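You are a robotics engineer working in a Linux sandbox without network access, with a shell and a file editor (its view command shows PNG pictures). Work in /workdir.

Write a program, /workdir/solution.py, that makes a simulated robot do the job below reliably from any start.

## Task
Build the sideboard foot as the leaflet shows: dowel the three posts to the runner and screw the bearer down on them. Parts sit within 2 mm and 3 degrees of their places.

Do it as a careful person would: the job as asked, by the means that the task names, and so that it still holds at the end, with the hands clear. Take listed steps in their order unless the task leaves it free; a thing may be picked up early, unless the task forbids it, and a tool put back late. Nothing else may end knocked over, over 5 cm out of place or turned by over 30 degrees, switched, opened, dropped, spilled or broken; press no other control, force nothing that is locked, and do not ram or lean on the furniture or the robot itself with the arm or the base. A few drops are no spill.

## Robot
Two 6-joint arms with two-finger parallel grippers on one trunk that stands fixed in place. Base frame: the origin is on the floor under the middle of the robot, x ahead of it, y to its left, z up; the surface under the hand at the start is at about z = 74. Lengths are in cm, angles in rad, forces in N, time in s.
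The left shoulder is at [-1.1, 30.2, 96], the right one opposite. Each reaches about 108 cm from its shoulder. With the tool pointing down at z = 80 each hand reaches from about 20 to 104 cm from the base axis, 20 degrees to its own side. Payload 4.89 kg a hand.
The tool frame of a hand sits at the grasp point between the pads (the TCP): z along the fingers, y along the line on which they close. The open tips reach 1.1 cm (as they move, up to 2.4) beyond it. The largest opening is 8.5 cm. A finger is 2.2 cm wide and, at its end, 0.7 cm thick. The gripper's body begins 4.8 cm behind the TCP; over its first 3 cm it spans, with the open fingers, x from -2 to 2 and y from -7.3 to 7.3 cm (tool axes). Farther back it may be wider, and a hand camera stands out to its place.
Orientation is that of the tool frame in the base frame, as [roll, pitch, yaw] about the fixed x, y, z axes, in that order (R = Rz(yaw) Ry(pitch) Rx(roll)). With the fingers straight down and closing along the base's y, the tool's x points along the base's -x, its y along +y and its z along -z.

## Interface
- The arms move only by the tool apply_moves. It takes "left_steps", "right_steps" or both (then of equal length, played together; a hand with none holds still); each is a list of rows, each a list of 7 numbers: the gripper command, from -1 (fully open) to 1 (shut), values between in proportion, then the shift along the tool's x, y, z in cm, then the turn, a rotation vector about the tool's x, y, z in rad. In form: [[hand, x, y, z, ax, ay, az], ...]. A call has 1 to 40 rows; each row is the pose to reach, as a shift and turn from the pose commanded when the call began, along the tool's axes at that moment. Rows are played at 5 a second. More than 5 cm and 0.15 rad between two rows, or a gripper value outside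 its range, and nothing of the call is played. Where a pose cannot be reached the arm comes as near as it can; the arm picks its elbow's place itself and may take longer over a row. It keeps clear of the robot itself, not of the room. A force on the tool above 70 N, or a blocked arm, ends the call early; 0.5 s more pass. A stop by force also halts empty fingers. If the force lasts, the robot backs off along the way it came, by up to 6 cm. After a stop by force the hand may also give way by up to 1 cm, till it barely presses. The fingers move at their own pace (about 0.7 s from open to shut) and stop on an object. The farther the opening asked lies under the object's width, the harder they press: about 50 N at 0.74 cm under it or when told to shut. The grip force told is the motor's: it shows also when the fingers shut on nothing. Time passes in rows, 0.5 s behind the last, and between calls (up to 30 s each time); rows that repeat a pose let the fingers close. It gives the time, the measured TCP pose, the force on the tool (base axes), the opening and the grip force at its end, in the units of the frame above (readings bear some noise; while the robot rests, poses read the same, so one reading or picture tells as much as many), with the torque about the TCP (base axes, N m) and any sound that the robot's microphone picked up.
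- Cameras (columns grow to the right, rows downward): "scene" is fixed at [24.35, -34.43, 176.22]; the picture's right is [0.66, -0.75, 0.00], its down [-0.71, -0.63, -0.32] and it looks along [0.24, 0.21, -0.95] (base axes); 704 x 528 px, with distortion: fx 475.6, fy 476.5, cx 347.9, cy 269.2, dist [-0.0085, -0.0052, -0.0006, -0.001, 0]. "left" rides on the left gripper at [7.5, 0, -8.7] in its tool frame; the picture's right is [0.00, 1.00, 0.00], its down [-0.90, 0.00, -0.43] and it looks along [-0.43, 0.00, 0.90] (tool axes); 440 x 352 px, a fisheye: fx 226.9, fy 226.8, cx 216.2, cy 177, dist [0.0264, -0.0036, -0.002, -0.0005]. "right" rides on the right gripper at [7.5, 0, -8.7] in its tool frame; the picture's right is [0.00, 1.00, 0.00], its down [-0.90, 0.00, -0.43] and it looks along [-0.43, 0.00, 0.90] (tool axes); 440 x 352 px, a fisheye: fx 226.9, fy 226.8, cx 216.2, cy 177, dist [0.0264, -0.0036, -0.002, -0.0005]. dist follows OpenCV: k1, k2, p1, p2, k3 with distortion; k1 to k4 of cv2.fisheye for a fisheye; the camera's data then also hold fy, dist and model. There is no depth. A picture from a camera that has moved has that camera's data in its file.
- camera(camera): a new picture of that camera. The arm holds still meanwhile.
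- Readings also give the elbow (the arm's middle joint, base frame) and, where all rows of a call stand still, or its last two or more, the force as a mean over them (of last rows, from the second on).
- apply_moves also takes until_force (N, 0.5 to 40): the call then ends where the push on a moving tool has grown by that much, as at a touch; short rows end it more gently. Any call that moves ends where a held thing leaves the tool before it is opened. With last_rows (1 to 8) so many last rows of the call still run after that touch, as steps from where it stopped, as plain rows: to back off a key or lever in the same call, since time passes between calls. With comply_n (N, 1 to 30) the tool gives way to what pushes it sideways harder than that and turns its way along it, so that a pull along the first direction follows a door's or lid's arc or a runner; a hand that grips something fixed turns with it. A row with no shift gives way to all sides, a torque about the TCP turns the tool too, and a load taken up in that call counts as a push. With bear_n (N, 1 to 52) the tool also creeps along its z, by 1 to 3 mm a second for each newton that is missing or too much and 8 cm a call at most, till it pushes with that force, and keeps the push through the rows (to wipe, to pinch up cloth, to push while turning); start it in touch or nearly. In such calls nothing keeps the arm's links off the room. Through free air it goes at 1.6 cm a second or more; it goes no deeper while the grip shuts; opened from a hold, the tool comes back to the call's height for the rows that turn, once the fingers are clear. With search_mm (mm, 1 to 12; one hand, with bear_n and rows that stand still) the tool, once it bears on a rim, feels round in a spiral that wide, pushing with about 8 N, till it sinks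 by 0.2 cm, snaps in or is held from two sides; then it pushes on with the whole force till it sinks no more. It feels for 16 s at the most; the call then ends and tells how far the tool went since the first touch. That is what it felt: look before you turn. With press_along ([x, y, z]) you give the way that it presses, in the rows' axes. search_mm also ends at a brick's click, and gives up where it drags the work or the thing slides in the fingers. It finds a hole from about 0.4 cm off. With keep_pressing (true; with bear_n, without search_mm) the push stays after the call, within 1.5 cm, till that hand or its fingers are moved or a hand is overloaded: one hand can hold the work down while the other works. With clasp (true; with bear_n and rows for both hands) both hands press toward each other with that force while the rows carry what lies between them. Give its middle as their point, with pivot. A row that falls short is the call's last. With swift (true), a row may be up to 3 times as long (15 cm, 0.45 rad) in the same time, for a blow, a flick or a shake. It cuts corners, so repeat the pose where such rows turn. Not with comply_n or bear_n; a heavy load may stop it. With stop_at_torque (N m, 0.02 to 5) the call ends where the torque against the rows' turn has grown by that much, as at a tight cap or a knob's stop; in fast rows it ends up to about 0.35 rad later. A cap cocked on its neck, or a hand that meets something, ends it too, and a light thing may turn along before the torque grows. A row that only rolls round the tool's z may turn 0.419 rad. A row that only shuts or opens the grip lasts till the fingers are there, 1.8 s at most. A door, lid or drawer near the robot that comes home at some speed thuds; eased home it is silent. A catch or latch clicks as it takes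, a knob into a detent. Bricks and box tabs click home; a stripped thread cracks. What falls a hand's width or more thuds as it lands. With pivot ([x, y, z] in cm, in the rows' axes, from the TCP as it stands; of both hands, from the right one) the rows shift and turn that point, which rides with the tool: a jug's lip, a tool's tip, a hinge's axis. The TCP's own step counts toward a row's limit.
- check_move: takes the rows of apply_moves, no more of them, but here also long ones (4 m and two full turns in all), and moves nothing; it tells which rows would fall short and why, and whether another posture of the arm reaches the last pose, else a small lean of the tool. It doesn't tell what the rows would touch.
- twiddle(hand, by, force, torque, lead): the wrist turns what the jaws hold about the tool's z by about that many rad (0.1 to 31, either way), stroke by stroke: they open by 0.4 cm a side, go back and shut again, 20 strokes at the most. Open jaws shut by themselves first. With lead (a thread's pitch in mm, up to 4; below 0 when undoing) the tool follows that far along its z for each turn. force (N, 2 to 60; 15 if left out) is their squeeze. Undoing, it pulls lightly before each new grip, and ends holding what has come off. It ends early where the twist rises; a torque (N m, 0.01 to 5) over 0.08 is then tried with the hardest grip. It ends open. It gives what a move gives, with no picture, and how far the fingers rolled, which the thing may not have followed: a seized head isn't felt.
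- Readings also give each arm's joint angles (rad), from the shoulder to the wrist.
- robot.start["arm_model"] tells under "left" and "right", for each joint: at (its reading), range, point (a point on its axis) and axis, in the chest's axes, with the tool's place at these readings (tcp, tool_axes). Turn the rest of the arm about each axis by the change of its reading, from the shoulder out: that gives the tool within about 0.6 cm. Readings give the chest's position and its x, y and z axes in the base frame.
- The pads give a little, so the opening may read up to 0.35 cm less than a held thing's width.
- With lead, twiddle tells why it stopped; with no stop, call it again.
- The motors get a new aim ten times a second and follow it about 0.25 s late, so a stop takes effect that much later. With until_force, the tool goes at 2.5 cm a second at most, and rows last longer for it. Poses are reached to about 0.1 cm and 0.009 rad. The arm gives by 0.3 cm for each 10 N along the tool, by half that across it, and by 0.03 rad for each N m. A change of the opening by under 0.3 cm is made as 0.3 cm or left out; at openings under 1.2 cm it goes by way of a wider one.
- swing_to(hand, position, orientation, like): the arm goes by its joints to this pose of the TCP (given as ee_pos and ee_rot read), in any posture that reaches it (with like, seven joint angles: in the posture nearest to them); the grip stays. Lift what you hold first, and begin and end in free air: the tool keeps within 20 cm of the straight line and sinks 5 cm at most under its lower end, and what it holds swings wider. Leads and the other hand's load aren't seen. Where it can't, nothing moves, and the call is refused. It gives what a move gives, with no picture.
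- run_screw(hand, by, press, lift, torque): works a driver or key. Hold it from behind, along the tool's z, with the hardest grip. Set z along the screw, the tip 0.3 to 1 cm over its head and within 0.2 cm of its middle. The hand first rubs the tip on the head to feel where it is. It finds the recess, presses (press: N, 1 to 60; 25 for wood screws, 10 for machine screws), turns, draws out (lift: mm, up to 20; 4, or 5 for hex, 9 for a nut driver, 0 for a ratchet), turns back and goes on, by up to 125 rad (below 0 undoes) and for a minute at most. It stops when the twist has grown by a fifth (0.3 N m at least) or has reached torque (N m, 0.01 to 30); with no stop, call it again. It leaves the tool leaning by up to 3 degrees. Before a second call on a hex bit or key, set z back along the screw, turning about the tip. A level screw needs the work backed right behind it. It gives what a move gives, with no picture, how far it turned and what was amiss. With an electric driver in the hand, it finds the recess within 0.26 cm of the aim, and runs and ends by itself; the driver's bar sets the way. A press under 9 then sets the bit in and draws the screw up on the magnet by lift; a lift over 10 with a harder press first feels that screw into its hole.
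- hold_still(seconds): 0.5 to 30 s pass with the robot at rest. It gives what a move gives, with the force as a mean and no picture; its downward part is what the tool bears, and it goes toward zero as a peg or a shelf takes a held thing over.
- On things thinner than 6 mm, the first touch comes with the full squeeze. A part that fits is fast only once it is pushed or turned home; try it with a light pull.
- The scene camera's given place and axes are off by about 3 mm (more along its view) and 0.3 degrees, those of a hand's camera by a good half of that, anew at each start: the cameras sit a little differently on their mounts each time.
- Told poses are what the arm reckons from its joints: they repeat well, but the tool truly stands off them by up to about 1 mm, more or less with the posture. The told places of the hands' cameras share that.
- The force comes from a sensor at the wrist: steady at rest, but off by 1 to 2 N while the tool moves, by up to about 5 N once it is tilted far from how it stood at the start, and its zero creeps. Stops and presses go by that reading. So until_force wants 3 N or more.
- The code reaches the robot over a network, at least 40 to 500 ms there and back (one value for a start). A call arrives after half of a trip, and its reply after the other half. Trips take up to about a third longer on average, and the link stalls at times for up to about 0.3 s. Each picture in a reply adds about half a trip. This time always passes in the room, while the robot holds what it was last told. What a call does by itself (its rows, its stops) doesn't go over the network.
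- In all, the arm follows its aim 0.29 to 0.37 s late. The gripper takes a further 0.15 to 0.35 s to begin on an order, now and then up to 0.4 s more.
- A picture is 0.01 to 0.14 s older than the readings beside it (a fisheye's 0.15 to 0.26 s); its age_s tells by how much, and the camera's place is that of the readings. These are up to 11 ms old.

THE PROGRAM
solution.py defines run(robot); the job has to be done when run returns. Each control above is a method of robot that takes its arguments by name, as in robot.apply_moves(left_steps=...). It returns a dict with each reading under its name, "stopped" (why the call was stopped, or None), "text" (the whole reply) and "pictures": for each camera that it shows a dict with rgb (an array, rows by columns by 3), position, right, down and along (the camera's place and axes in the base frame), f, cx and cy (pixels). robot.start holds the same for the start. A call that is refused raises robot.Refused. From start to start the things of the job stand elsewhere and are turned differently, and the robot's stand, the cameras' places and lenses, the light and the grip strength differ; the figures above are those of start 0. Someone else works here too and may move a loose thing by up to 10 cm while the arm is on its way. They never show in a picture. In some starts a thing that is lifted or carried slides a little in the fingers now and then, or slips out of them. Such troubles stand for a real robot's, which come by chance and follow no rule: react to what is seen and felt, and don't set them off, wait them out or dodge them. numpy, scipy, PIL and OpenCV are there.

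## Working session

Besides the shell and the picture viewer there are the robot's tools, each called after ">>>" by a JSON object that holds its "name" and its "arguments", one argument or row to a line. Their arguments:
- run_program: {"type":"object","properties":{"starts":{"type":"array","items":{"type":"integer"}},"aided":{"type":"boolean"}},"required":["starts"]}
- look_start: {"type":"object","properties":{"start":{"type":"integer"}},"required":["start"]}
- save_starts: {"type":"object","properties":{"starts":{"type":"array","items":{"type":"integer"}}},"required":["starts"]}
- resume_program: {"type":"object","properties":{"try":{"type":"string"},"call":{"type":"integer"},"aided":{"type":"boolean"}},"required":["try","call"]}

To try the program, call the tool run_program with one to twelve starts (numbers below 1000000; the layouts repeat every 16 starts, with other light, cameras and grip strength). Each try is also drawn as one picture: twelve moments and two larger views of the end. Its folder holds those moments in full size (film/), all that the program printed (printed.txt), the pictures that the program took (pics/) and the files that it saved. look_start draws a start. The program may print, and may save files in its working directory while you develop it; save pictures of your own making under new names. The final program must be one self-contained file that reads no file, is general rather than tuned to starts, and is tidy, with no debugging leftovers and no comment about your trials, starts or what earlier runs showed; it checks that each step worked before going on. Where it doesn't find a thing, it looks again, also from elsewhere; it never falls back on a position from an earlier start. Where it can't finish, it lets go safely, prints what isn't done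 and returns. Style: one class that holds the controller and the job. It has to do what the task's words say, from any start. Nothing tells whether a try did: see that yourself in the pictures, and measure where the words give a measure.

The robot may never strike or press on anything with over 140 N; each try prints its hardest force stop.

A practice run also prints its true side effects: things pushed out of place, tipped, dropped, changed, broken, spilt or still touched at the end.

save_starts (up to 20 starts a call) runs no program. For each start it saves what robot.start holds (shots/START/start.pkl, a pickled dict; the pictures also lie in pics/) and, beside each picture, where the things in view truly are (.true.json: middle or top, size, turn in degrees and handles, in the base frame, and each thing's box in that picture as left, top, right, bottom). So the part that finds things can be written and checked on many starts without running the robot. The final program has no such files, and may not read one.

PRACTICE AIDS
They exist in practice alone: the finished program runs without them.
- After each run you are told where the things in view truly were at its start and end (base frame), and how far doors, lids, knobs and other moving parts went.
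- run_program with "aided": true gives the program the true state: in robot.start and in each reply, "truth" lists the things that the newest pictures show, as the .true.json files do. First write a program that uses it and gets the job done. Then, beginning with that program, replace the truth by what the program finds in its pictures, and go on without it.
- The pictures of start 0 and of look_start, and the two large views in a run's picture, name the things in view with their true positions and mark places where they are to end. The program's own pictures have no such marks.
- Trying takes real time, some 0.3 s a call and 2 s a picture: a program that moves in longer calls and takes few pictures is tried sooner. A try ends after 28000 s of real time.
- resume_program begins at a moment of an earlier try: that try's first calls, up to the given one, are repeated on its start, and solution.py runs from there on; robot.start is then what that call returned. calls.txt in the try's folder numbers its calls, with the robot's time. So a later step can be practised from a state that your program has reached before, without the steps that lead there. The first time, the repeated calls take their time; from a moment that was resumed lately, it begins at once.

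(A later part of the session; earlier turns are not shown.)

View /workdir/pics/m0.png

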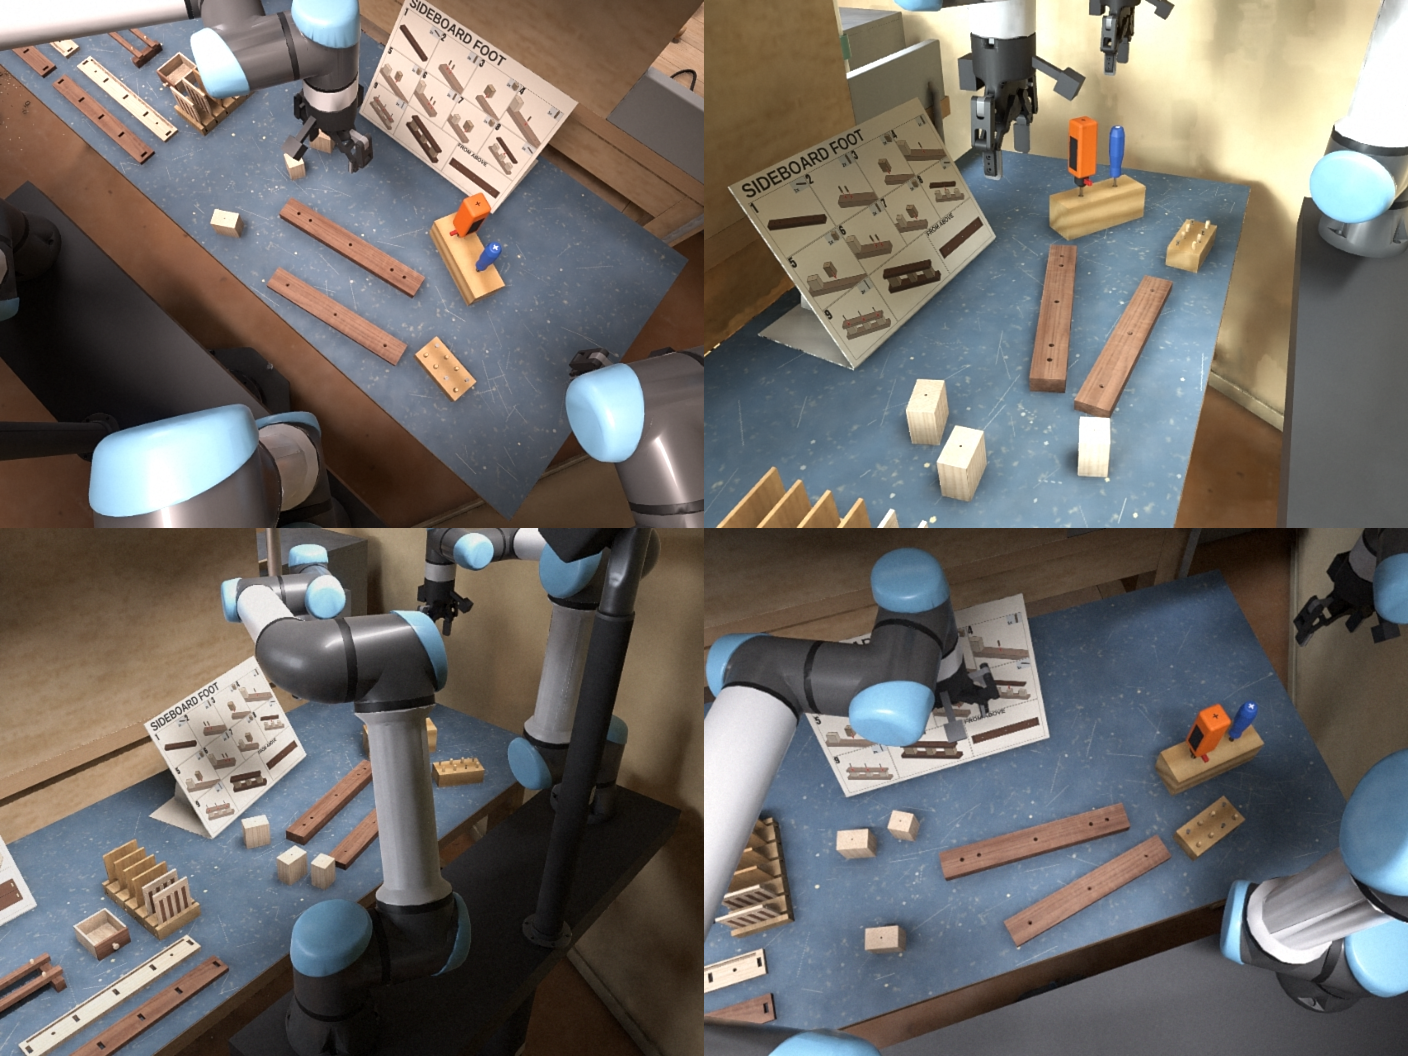

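View /workdir/pics/leaf.png

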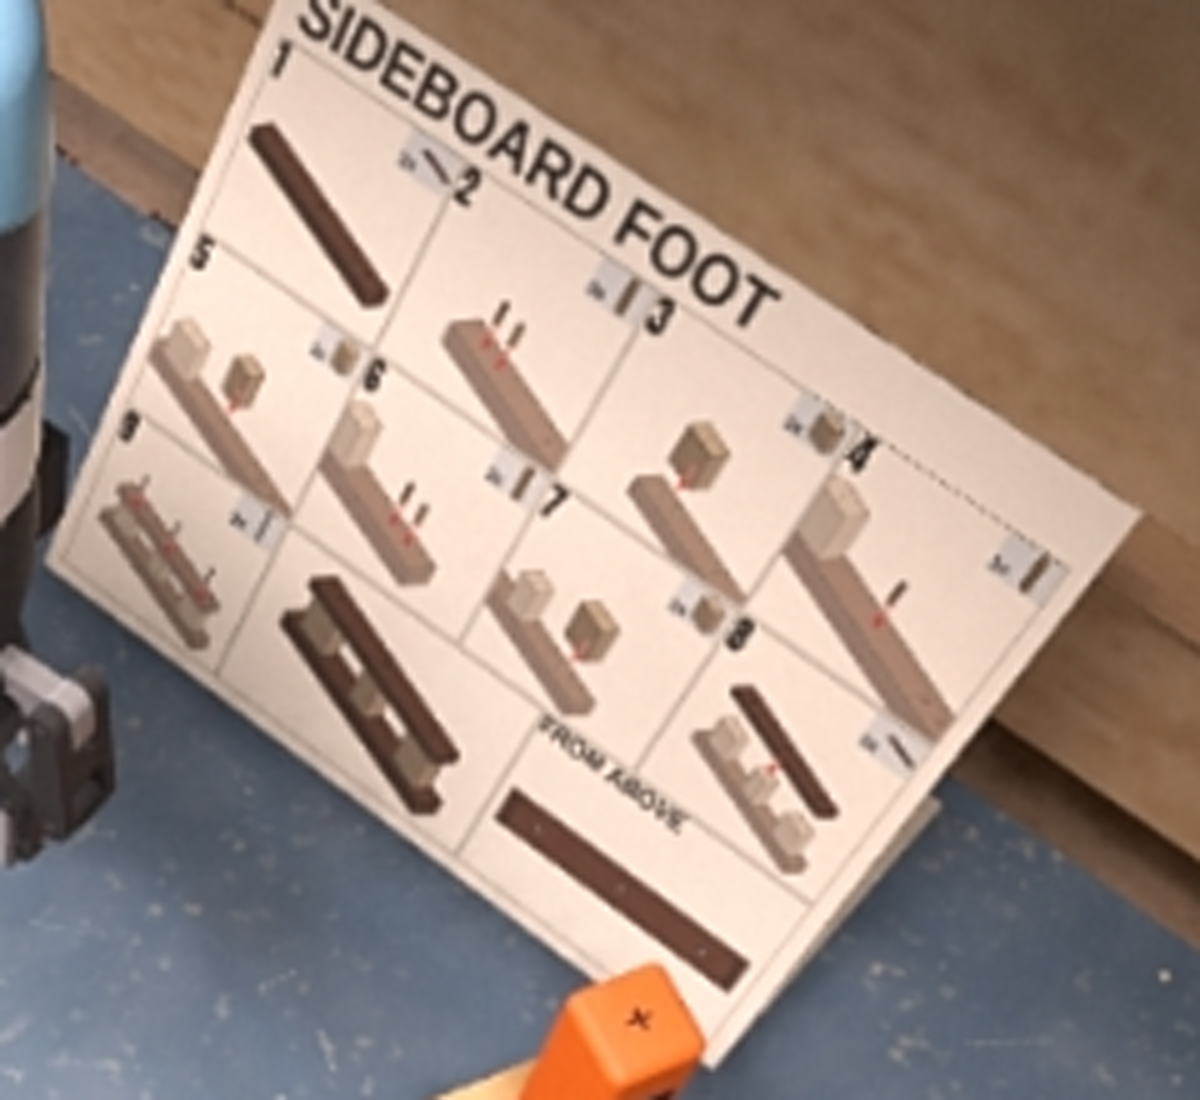

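View /workdir/pics/m1.png

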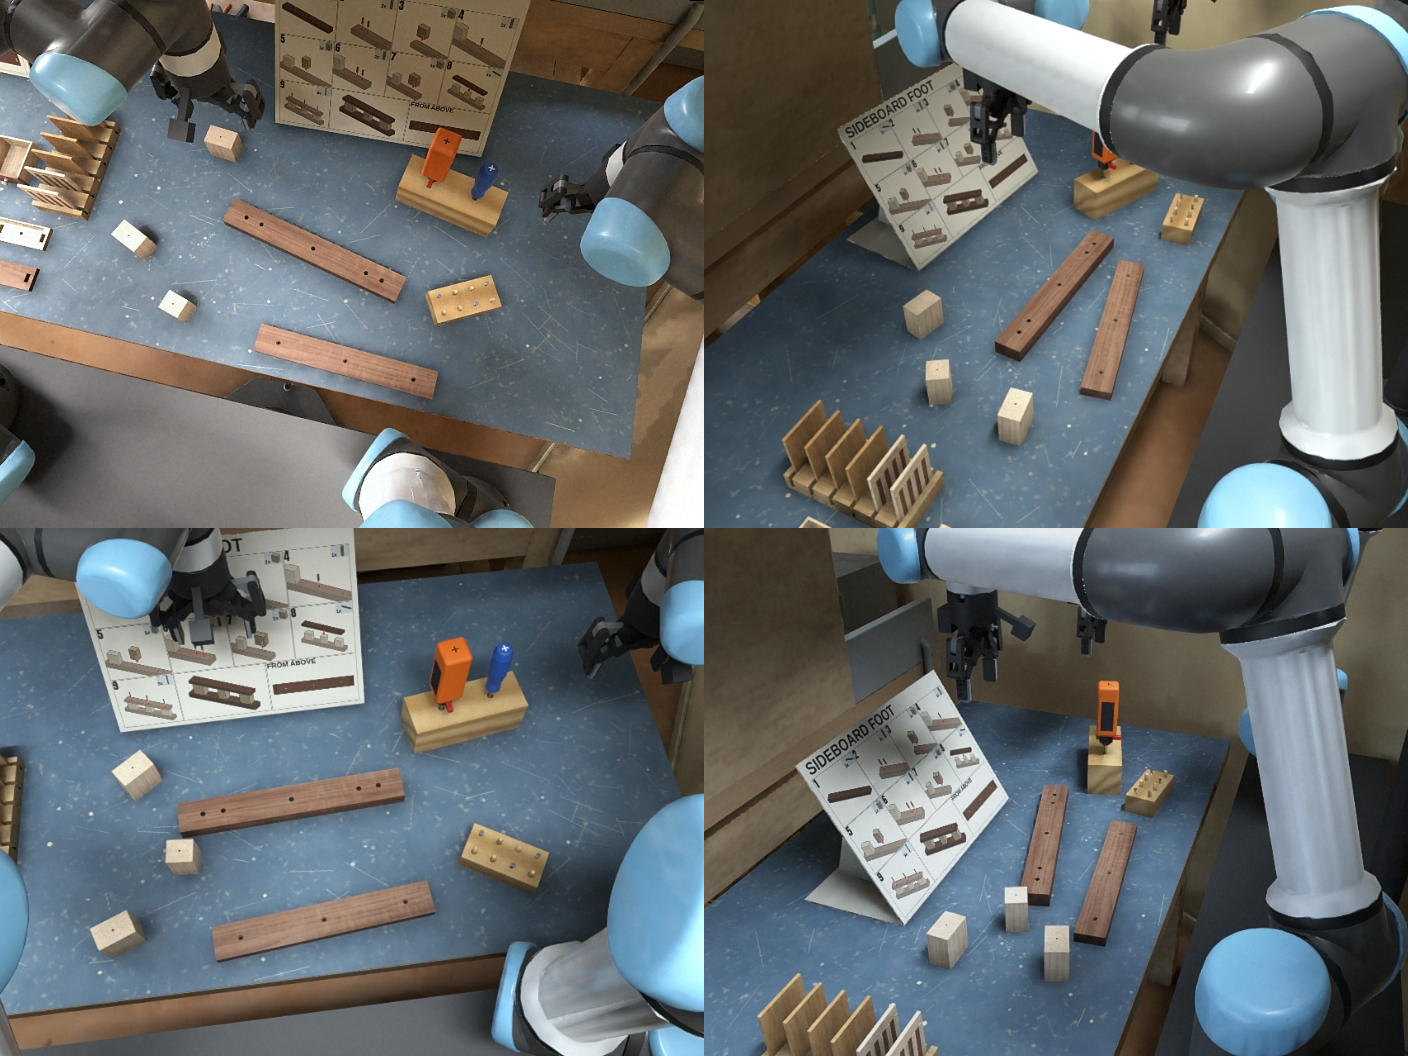

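View /workdir/pics/m2.png

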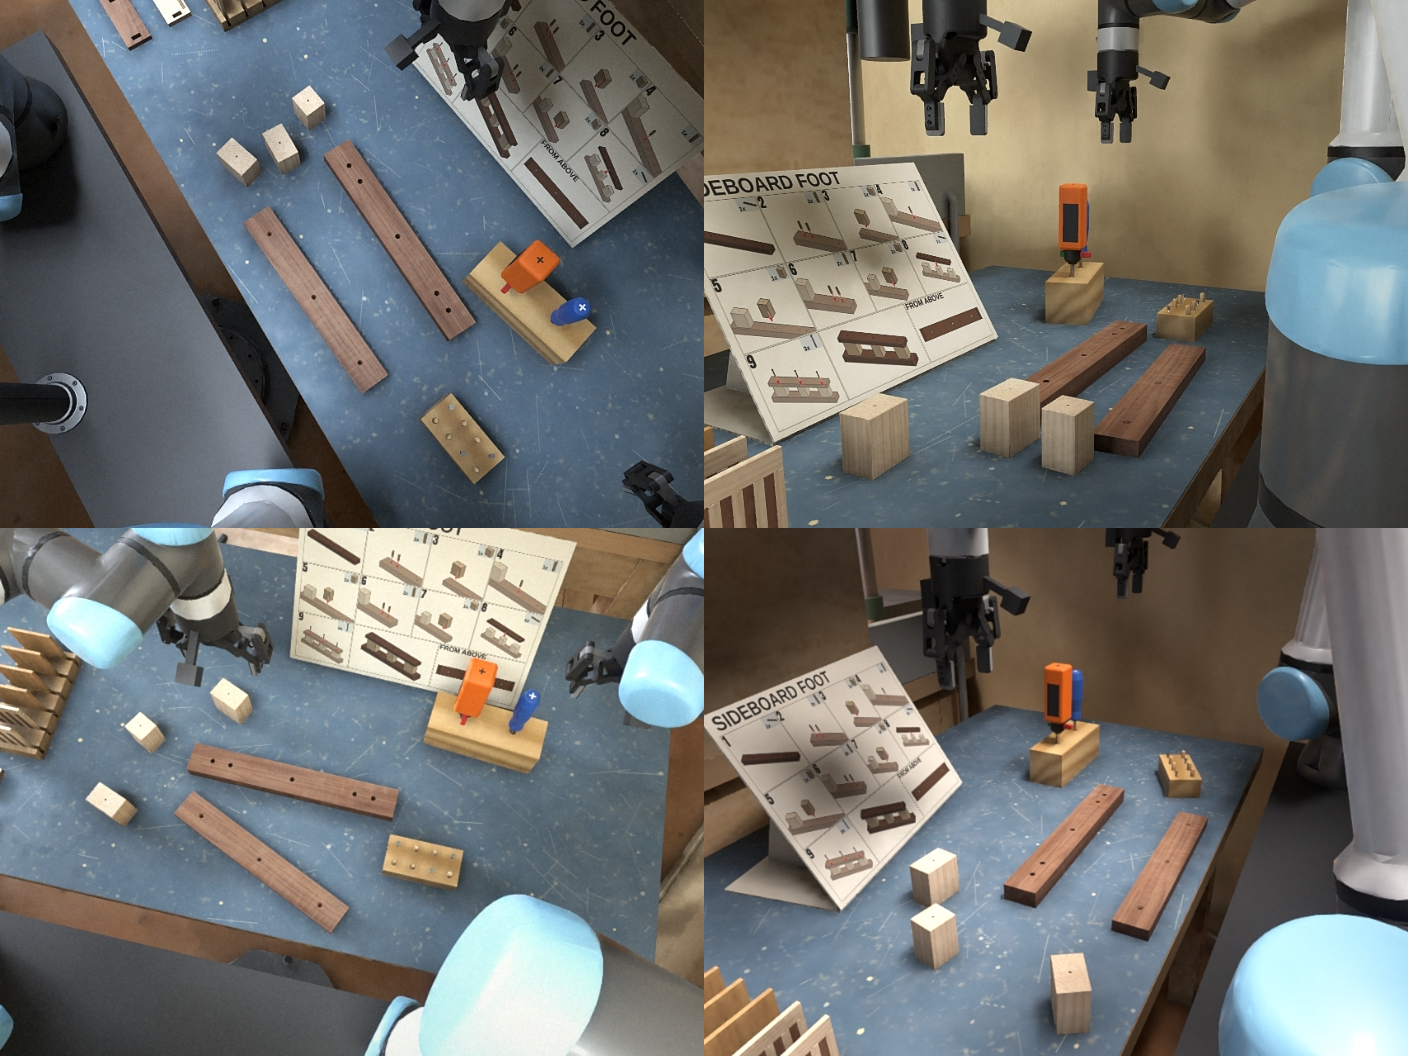

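View /workdir/pics/m3.png

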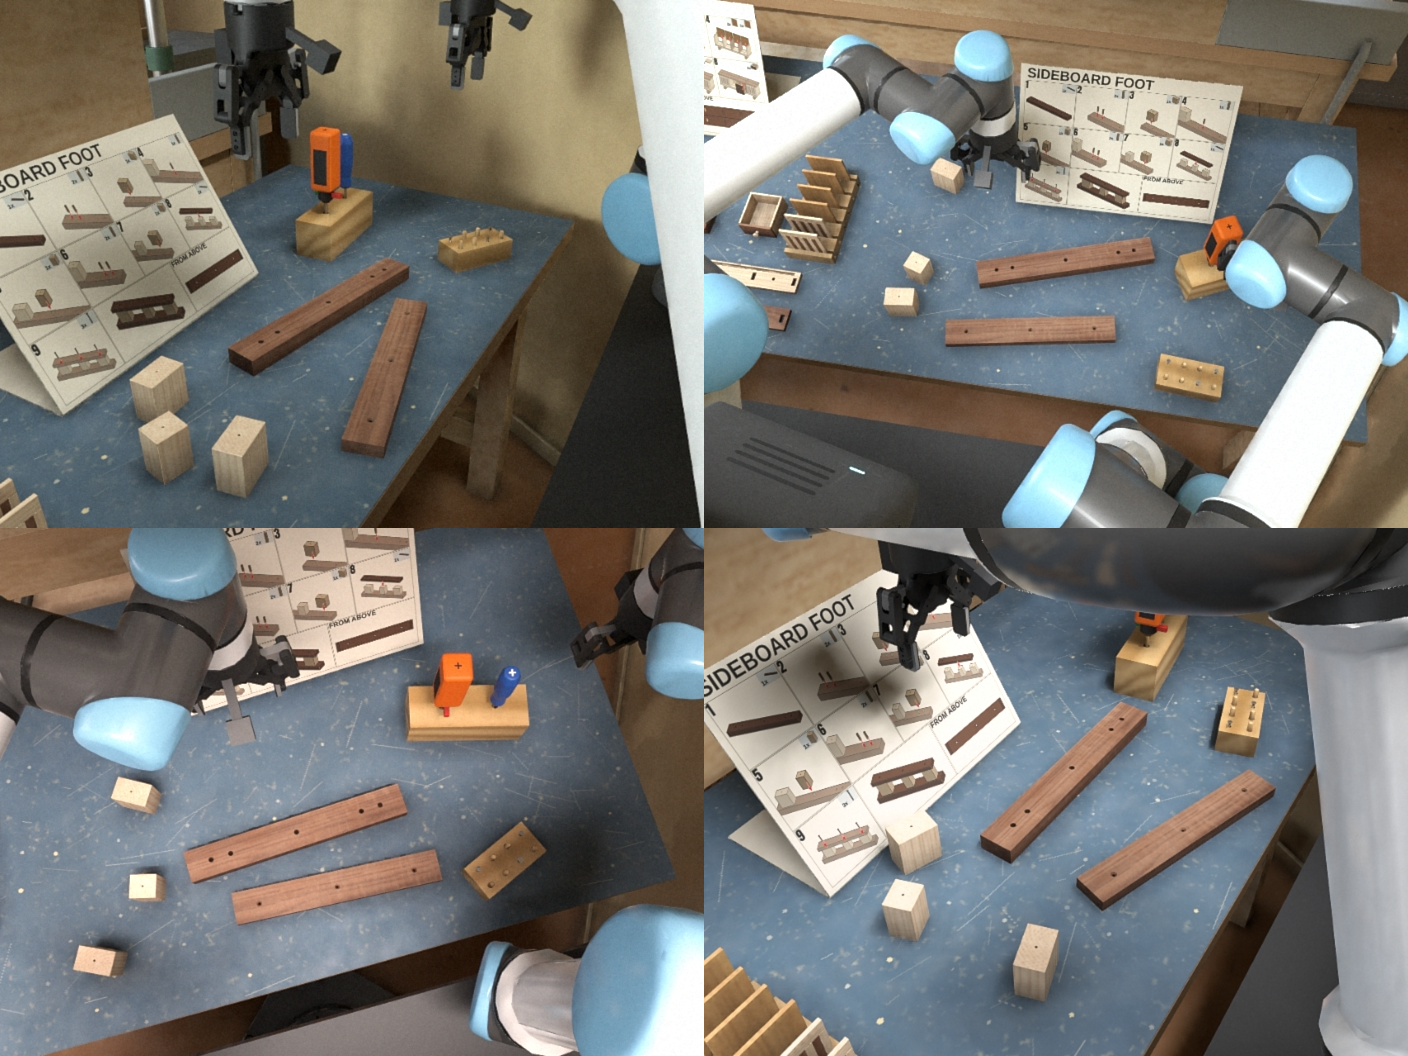

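```bash
cd /workdir; python3 -c "
import cv2,numpy as np,pickle
ims=[cv2.imread(f'shots/{i}/pics/000_left.png') for i in range(16)]
print([i.shape for i in ims])
m=np.vstack([np.hstack(ims[4*k:4*k+4]) for k in range(4)])
cv2.imwrite('pics/ml.png',m)
for i in range(16):
    s=pickle.load(open(f'shots/{i}/start.pkl','rb'))
    print(i,s['left_ee_pos'],s['right_ee_pos'],s['left_ee_rot'],s['chest position'],s['chest axes'][0],s['pictures']['scene']['position'],s['pictures']['scene']['f'],s['pictures']['left']['f'],s['pictures']['left']['position']-s['left_ee_pos'],s['pictures']['left']['along'], s['left_joint angles'])
"
```

```text
[(352, 440, 3), (352, 440, 3), (352, 440, 3), (352, 440, 3), (352, 440, 3), (352, 440, 3), (352, 440, 3), (352, 440, 3), (352, 440, 3), (352, 440, 3), (352, 440, 3), (352, 440, 3), (352, 440, 3), (352, 440, 3), (352, 440, 3), (352, 440, 3)]
0 [55.91, -3.66, 107.17] [51.06, -58.93, 108.7] [-3.141, 0.0, -3.141] [0.0, -0.01, 96.0] [1.0, 0.0004, 0.0] [ 24.35 -34.43 176.22] 475.6 226.9 [-7.48 -0.07  8.73] [ 4.309e-01 -9.000e-04 -9.024e-01] [0.543, 0.419, 0.0, 1.241, 1.66, 1.571, 0.543]
1 [56.06, 0.96, 104.68] [54.9, -46.65, 105.11] [-3.142, 0.0, 3.141] [-0.01, -0.01, 96.0] [1.0, 0.0004, 0.0] [ 25.82  66.2  134.3 ] 604.2 226.9 [-7.46  0.02  8.75] [ 0.4299  0.0016 -0.9029] [0.478, 0.354, 0.0, 1.395, 1.749, 1.571, 0.478]
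2 [55.92, -3.99, 106.89] [54.7, -46.8, 106.41] [-3.141, 0.0, -3.14] [-0.01, -0.01, 95.99] [1.0, 0.0004, 0.0] [-45.92  93.45 175.38] 708.5 226.9 [-7.55 -0.08  8.75] [ 4.297e-01  5.000e-04 -9.030e-01] [0.546, 0.426, 0.0, 1.237, 1.663, 1.571, 0.546]
3 [55.85, 4.69, 105.55] [53.66, -57.47, 103.57] [-3.142, 0.0, 3.141] [0.01, -0.01, 96.0] [1.0, 0.0004, 0.0] [ 10.52   4.27 181.61] 583.8 226.9 [-7.55 -0.03  8.72] [ 4.326e-01 -7.000e-04 -9.016e-01] [0.426, 0.291, 0.0, 1.457, 1.751, 1.571, 0.426]
4 [55.46, 8.09, 103.12] [51.73, -45.59, 102.61] [-3.142, 0.0, -3.142] [0.01, 0.0, 96.01] [1.0, 0.0004, 0.0] [ 19.88 -19.44 173.96] 543.2 226.9 [-7.57 -0.02  8.75] [ 4.293e-01  7.000e-04 -9.032e-01] [0.375, 0.25, 0.0, 1.574, 1.826, 1.571, 0.377]
5 [56.04, 0.91, 108.2] [46.82, -49.36, 108.03] [3.141, 0.0, 3.142] [-0.01, 0.01, 96.01] [1.0, 0.0004, 0.0] [  9.26  83.21 162.1 ] 708.5 226.9 [-7.48 -0.07  8.74] [ 0.4314  0.0016 -0.9022] [0.48, 0.344, 0.0, 1.318, 1.662, 1.571, 0.48]
6 [64.38, 5.85, 100.81] [53.09, -48.23, 99.55] [3.141, 0.0, 3.141] [-0.0, -0.0, 96.01] [1.0, 0.0004, 0.0] [  5.07  -5.09 174.35] 670.5 226.9 [-7.43  0.03  8.72] [ 0.43    0.0011 -0.9028] [0.358, 0.469, 0.0, 1.332, 1.799, 1.571, 0.36]
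7 [56.12, -0.3, 107.72] [50.38, -42.51, 101.68] [-3.141, 0.0, -3.14] [0.0, 0.0, 95.99] [1.0, 0.0004, 0.0] [  6.78  94.45 149.94] 708.5 226.9 [-7.54  0.02  8.72] [ 0.4309  0.0011 -0.9024] [0.496, 0.367, 0.0, 1.3, 1.667, 1.571, 0.497]
8 [60.53, 6.59, 102.06] [50.46, -51.55, 99.92] [-3.14, 0.0, 3.14] [0.01, 0.02, 96.01] [1.0, 0.0004, 0.0] [ 27.96 -22.22 177.38] 653.7 226.9 [-7.46  0.05  8.74] [ 4.327e-01 -8.000e-04 -9.015e-01] [0.368, 0.374, 0.0, 1.436, 1.812, 1.569, 0.367]
9 [55.97, 3.19, 105.82] [56.06, -48.29, 104.12] [3.14, -0.002, -3.14] [0.01, 0.0, 96.0] [1.0, 0.0004, 0.0] [  6.29  75.41 105.56] 708.5 226.9 [-7.54 -0.01  8.74] [ 0.4294  0.002  -0.9032] [0.449, 0.316, 0.0, 1.417, 1.731, 1.571, 0.449]
10 [55.39, 8.44, 99.4] [61.28, -44.54, 100.23] [-3.141, 0.0, 3.142] [0.01, 0.0, 96.0] [1.0, 0.0, 0.0] [ 15.5  -18.42 175.72] 622.7 226.9 [-7.52 -0.04  8.72] [ 0.4289 -0.0013 -0.9034] [0.37, 0.271, 0.0, 1.649, 1.918, 1.571, 0.37]
11 [56.03, 1.76, 103.01] [52.92, -55.05, 107.43] [-3.141, 0.0, -3.14] [-0.02, -0.01, 96.0] [1.0, 0.0004, 0.0] [  9.6   67.66 123.69] 583.2 226.9 [-7.49  0.02  8.72] [ 0.4299  0.0013 -0.9029] [0.468, 0.351, 0.0, 1.445, 1.796, 1.571, 0.469]
12 [55.83, -4.54, 105.71] [49.9, -53.41, 104.83] [-3.141, -0.002, -3.14] [-0.0, -0.02, 96.0] [1.0, 0.0004, 0.0] [  9.3   54.66 127.4 ] 645.5 226.9 [-7.56  0.    8.74] [ 4.295e-01  6.000e-04 -9.030e-01] [0.553, 0.436, 0.0, 1.251, 1.688, 1.569, 0.555]
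13 [56.0, -1.94, 103.86] [42.37, -46.33, 104.14] [-3.14, 0.0, 3.141] [-0.0, 0.01, 96.0] [1.0, 0.0004, 0.0] [ -8.09 -20.91 205.33] 708.5 226.9 [-7.69 -0.02  8.68] [ 0.4322 -0.001  -0.9018] [0.518, 0.401, 0.0, 1.349, 1.752, 1.569, 0.518]
14 [55.79, -5.32, 109.1] [53.27, -55.38, 98.57] [-3.142, 0.0, 3.142] [0.01, 0.02, 95.98] [1.0, 0.0004, 0.0] [ 24.08  -9.45 181.82] 671.0 226.9 [-7.47  0.01  8.73] [ 4.308e-01  3.000e-04 -9.025e-01] [0.564, 0.443, 0.0, 1.155, 1.599, 1.571, 0.564]
15 [62.52, 6.18, 99.83] [49.98, -37.88, 98.52] [-3.14, 0.002, -3.141] [0.02, -0.01, 96.01] [1.0, 0.0004, 0.0] [ 11.18  59.75 144.44] 708.5 226.9 [-7.5  -0.01  8.71] [ 4.314e-01  2.000e-04 -9.022e-01] [0.363, 0.431, 0.0, 1.412, 1.847, 1.571, 0.365]
```

View /workdir/pics/ml.png

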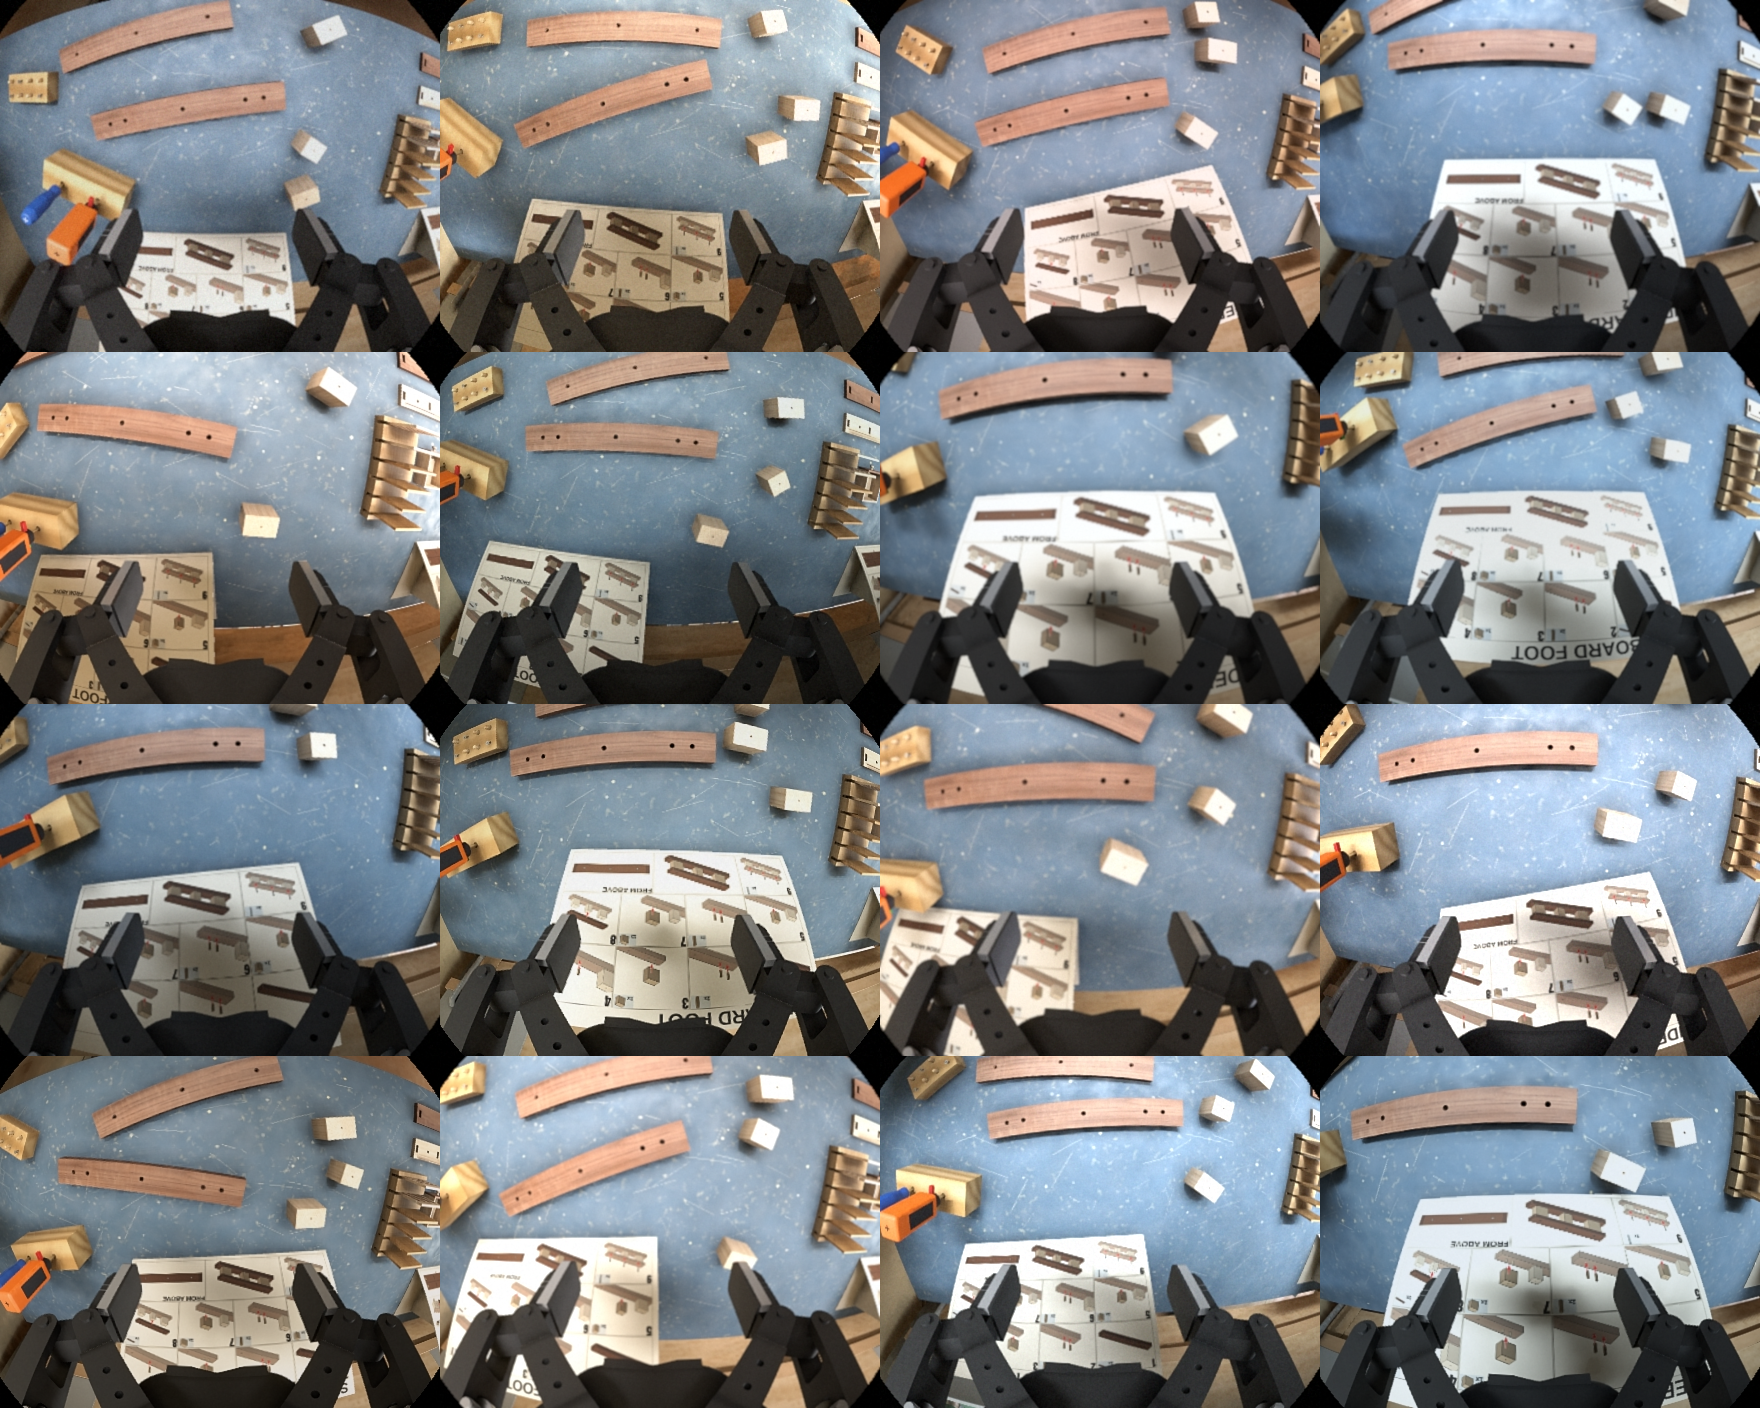

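```bash
mkdir -p /workdir/dev; cd /workdir; cat > dev/xlib.py <<'E'
import numpy as np, cv2, pickle, json, time
from scipy.spatial.transform import Rotation as Rot

def Rz(a): return Rot.from_euler('z', a).as_matrix()
def Ry(a): return Rot.from_euler('y', a).as_matrix()
def Rx(a): return Rot.from_euler('x', a).as_matrix()
DOWN = np.diag([-1., 1., -1.])
def down(yaw=0., pitch=0.): return Rz(yaw) @ Ry(pitch) @ DOWN
def gcmd(w): return float(np.clip(1 - 2 * w / 8.5, -1, 1))

class X:
    def __init__(s, robot):
        s.r = robot; s.last = robot.start; s.grip = {'left': -1., 'right': -1.}; s.n = 0; s.log = []
        for h in s.grip:
            if robot.start[h+'_grip_force'] > 5: s.grip[h] = 1.
    def pose(s, h):
        return np.array(s.last[h + '_ee_pos'], float), Rot.from_euler('xyz', s.last[h + '_ee_rot']).as_matrix()
    def note(s, res, tag='', h=None):
        s.last = res
        if h:
            print(tag, 't', res['t'], h, res[h+'_ee_pos'], res[h+'_ee_rot'], 'F', res[h+'_ft_force'], 'T', res[h+'_ft_torque'], 'w', res[h+'_width'], 'g', res[h+'_grip_force'], 'stop', res['stopped'], list(res.get('pictures', {})))
        return res
    def move(s, h, p, R=None, w=None, step=4., hold=0, tag='move', **kw):
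        p0, R0 = s.pose(h)
        if R is None: R = R0
        if w is not None: s.grip[h] = gcmd(w)
        d = R0.T @ (np.array(p, float) - p0); rv = Rot.from_matrix(R0.T @ R).as_rotvec()
        n = int(max(1, np.ceil(np.linalg.norm(d) / step), np.ceil(np.linalg.norm(rv) / 0.13)))
        rows = [[s.grip[h], *map(float, d * (i + 1) / n), *map(float, rv * (i + 1) / n)] for i in range(n)]
        rows += [rows[-1]] * hold
        return s.note(s.r.apply_moves(**{h + '_steps': rows}, **kw), tag, h)
    def rows(s, h, rows, tag='rows', **kw):
        return s.note(s.r.apply_moves(**{h + '_steps': [[s.grip[h], *map(float, r)] for r in rows]}, **kw), tag, h)
    def jaw(s, h, w, n=3):
        s.grip[h] = gcmd(w)
        return s.rows(h, [[0] * 6] * n, tag='jaw')
    def pic(s, c, name):
        res = s.r.camera(camera=c)
        d = dict(res['pictures'][c]); d['res'] = {k: v for k, v in res.items() if k != 'pictures'}
        if c + '_ee_pos' in res: s.last = res
        pickle.dump(d, open(f'{name}.pkl', 'wb'))
        cv2.imwrite(f'{name}.png', d['rgb'][..., ::-1])
        return res
    def truth(s, name, res=None):
        return [t for t in (res or s.r.start)['truth']['things' ] if t['name'].startswith(name)] if isinstance((res or s.r.start)['truth'], dict) else [t for t in (res or s.r.start)['truth'] if t['name'].startswith(name)]
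    def look(s, h, target, dist, yaw=0., pitch=0.):
        R = down(yaw, pitch)
        along = R @ np.array([-0.43, 0, 0.903])
        return s.move(h, np.array(target) - dist * along - R @ np.array([7.5, 0, -8.7]), R, hold=2)
E
cat > dev/x1.py <<'E'
def run(robot):
    x = X(robot)
    print(type(robot.start['truth']), str(robot.start['truth'])[:600])
    print([a for a in dir(robot) if not a.startswith('_')])
    run_ = x.truth('foot runner')[0]; be = x.truth('foot bearer')[0]
    r = x.move('left', [50, 0, 108], down())
    print(r['text']); print(r.keys())
    # leaflet
    L = np.array([76.5, 5.7, 87.3])
    for i, (dy, dz) in enumerate([(10, 5), (-8, 5), (-8, -5), (10, -5)]):
        x.look('left', L + [dz * .7, dy, dz], 20, 0, -0.45)
        r = x.pic('left', f'leaf{i}')
    print(r['text']); print(r.keys())
    x.move('left', [45, 0, 100], down())
    c = np.array(run_['centre']); a = np.radians(run_['yaw']); u = np.array([np.cos(a), np.sin(a), 0])
    for i, k in enumerate([-12.5, 0, 12.5]):
        x.move('left', c + k * u + [0, 0, 6.5], down(a + np.pi / 2), hold=2); x.pic('left', f'runner{i}')
    x.move('left', c + [0, 0, 15], down())
    c = np.array(be['centre']); a = np.radians(be['yaw']); u = np.array([np.cos(a), np.sin(a), 0])
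    for i, k in enumerate([12.5, 0, -12.5]):
        x.move('left', c + k * u + [4, 0, 5.5], down(a + np.pi / 2), hold=2); x.pic('left', f'bearer{i}')
    x.move('left', c + [5, 15, 20], down())
    # post
    P = [56.5, 22.8, 77.0]; a = np.radians(-152 + 180)
    x.move('left', [P[0], P[1], 95], down(a)); x.move('left', [P[0], P[1], 85], down(a), hold=2); x.pic('left', 'post0')
    x.move('left', [P[0], P[1], 78.5], down(a), step=2); x.pic('left', 'post1')
    x.jaw('left', 0); x.pic('left', 'post2')
    x.move('left', [P[0], P[1], 100], down(a), hold=2); x.pic('left', 'post3')
    x.move('left', [50, 5, 110], Rx(-1.5) @ down(0))
    # stand
    S = np.array([35.7, -32.7, 78])
    x.move('right', [40, -40, 105], down()); x.pic('right', 'stand0')
    x.move('right', S + [2, 0, 6], down(-0.54), hold=2); x.pic('right', 'stand1')
    x.look('right', S, 16, -0.54, -0.6); x.pic('right', 'stand2')
    x.move('right', [40, -35, 105], down())
    x.look('right', [60.5, -27, 86], 25, 0, -0.9); x.pic('right', 'drv0')
    x.move('right', [45, -35, 112], down())
    x.move('right', [60.5, -27, 103], down(0.16), hold=2); x.pic('right', 'drv1')
    x.move('right', [50, -25, 112], down())
    x.look('right', [50, 0.5, 110], 16, np.pi/2, -1.1); x.pic('right', 'under'); x.pic('scene', 'sc')
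E
cat dev/xlib.py dev/x1.py > solution.py
```

```text
(no output)
```

>>> {"name": "run_program", "arguments": {
  "starts": [6],
  "aided": true
}}

```text
start 6: the program ran to its end; ended at 64 s after 50 calls; force stops 0; side effects: foot post is still touched; picture: runs/002_start6/film.png
truly, at the start (base frame, cm): foot runner middle [49.5, -1.3, 75.3], turned -87.0 degrees; wide post middle [30.9, 25.4, 77.0], turned -166.0 degrees; narrow post middle [41.7, 15.8, 77.0], turned 145.0 degrees; wide post middle [56.5, 22.8, 77.0], turned -152.0 degrees; foot bearer middle [29.8, -4.4, 74.9], turned -84.0 degrees; wooden dowel middle [36.8, -28.1, 77.8], turned -121.0 degrees; wooden dowel middle [35.2, -30.7, 77.8], turned -121.0 degrees; wood screw middle [33.7, -33.3, 76.6], turned -121.0 degrees; wooden dowel middle [32.1, -35.8, 77.8], turned -121.0 degrees; wood screw middle [39.4, -29.7, 76.6], turned -121.0 degrees; wooden dowel middle [37.8, -32.2, 77.8], turned -121.0 degrees; wooden dowel middle [36.3, -34.8, 77.8], turned -121.0 degrees; wood screw middle [34.7, -37.4, 76.6], turned -121.0 degrees; cross screwdriver middle [62.0, -35.3, 84.1], turned -81.0 degrees; foot leaflet middle [76.5, 5.7, 87.3], turned -89.0 degrees; electric cross screwdriver middle [60.5, -27.0, 89.9], turned -81.0 degrees
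truly, at the end (base frame, cm): foot runner middle [49.5, -1.3, 75.3], turned -87.0 degrees; wide post middle [30.9, 25.4, 77.0], turned -166.0 degrees; narrow post middle [41.7, 15.8, 77.0], turned 145.0 degrees; wide post middle [49.9, 3.5, 109.9], turned 90.0 degrees; foot bearer middle [34.8, -6.5, 74.9], turned -82.0 degrees; wooden dowel middle [36.8, -28.1, 77.8], turned -121.0 degrees; wooden dowel middle [35.2, -30.7, 77.8], turned -121.0 degrees; wood screw middle [33.7, -33.3, 76.6], turned -121.0 degrees; wooden dowel middle [32.1, -35.8, 77.8], turned -121.0 degrees; wood screw middle [39.4, -29.7, 76.6], turned -121.0 degrees; wooden dowel middle [37.8, -32.2, 77.8], turned -121.0 degrees; wooden dowel middle [36.3, -34.8, 77.8], turned -121.0 degrees; wood screw middle [34.7, -37.4, 76.6], turned -121.0 degrees; electric cross screwdriver middle [60.5, -27.0, 89.9], turned -81.0 degrees; way bar (green end pushed in: it drives in; red: o middle [60.1, -27.1, 84.8], slid to 0.5 (shut -0.5, open 0.5); foot leaflet middle [76.5, 5.7, 87.3], turned -89.0 degrees
truly, parts that move: way bar (green end pushed in: it drives in; red: o slides from -5 (shut) to 5 (open) mm: 5 at the start, 5 to 5 on the way, 5 at the end; electric cross screwdriver shaft turns from 0 (shut) to 360 (open) degrees: -0 at the start, -0 to -0 on the way, -0 at the end
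 8.52 g 0.1 stop None []
move t 23.9 left [35.03, -16.82, 80.48] [3.14, -0.002, -3.04] F [-0.3, 0.2, -0.2] T [0.0, -0.05, -0.02] w 8.52 g 0.1 stop None []
move t 25.9 left [33.75, -4.45, 80.37] [3.142, -0.002, -3.032] F [0.3, 0.2, -0.6] T [0.01, 0.02, -0.03] w 8.52 g 0.0 stop None []
move t 28.0 left [32.57, 8.02, 80.37] [3.14, 0.0, -3.042] F [-0.4, -0.1, -0.6] T [0.03, -0.06, 0.0] w 8.52 g 0.0 stop None []
move t 29.6 left [34.71, 10.67, 94.96] [3.141, -0.002, -3.14] F [-0.5, 0.4, -1.0] T [-0.01, -0.09, -0.03] w 8.52 g 0.1 stop None []
move t 31.8 left [56.56, 22.83, 95.03] [3.141, 0.0, -2.65] F [-0.6, -0.3, -0.7] T [0.05, -0.07, -0.01] w 8.52 g 0.0 stop None []
move t 33.5 left [56.49, 22.73, 85.0] [3.141, 0.002, -2.65] F [-0.2, 0.0, -0.3] T [0.03, -0.02, 0.0] w 8.52 g 0.1 stop None []
move t 35.2 left [56.58, 22.84, 78.53] [-3.141, 0.002, -2.658] F [-0.3, 0.1, -0.7] T [-0.02, -0.05, -0.01] w 8.52 g 0.0 stop None []
jaw t 37.5 left [56.59, 22.82, 78.57] [-3.141, 0.0, -2.658] F [-0.8, 0.5, 2.3] T [-0.04, -0.06, -0.04] w 5.59 g 53.4 stop None []
move t 39.9 left [56.44, 22.81, 100.01] [-3.14, 0.002, -2.65] F [-0.6, 0.5, -2.0] T [-0.02, -0.07, -0.03] w 5.59 g 53.5 stop None []
move t 43.4 left [49.97, 5.08, 110.01] [-1.639, -0.004, -3.142] F [2.2, 1.7, -2.0] T [-0.1, 0.05, -0.45] w 5.59 g 53.5 stop None []
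move t 45.1 right [40.0, -39.98, 104.95] [-3.14, 0.003, 3.141] F [0.5, 0.1, -0.7] T [0.01, 0.07, 0.0] w 8.52 g 0.1 stop None []
move t 47.5 right [37.58, -32.68, 84.08] [-3.142, -0.002, 2.601] F [0.2, 0.1, 0.5] T [0.01, 0.02, 0.0] w 8.52 g 0.2 stop None []
move t 49.2 right [35.11, -31.85, 83.43] [3.14, 0.354, 2.601] F [0.4, -0.1, -0.2] T [0.02, 0.04, -0.03] w 8.52 g 0.1 stop None []
move t 51.2 right [39.85, -34.91, 105.08] [-3.136, 0.004, 3.142] F [-0.1, 0.4, -0.3] T [-0.06, -0.02, 0.0] w 8.52 g 0.0 stop None []
move t 53.8 right [47.7, -26.97, 92.08] [3.134, 0.899, 3.138] F [0.1, -0.3, -0.9] T [0.06, -0.07, 0.01] w 8.52 g 0.1 stop None []
move t 56.1 right [44.87, -34.96, 112.06] [-3.14, 0.007, 3.142] F [-0.4, 0.0, -0.4] T [0.0, -0.06, 0.01] w 8.52 g 0.1 stop None []
move t 58.2 right [60.59, -27.05, 102.84] [3.14, -0.009, -2.984] F [0.1, -0.2, 0.1] T [0.04, -0.01, 0.0] w 8.52 g 0.1 stop None []
move t 59.9 right [49.86, -24.97, 111.92] [-3.141, 0.007, -3.138] F [0.0, 0.5, 0.3] T [-0.06, 0.0, 0.0] w 8.52 g 0.1 stop None []
move t 64.0 right [50.18, -4.34, 113.21] [3.133, 1.101, -1.585] F [0.7, 2.4, -0.3] T [-0.03, 0.18, 0.12] w 8.52 g 0.1 stop None []
```

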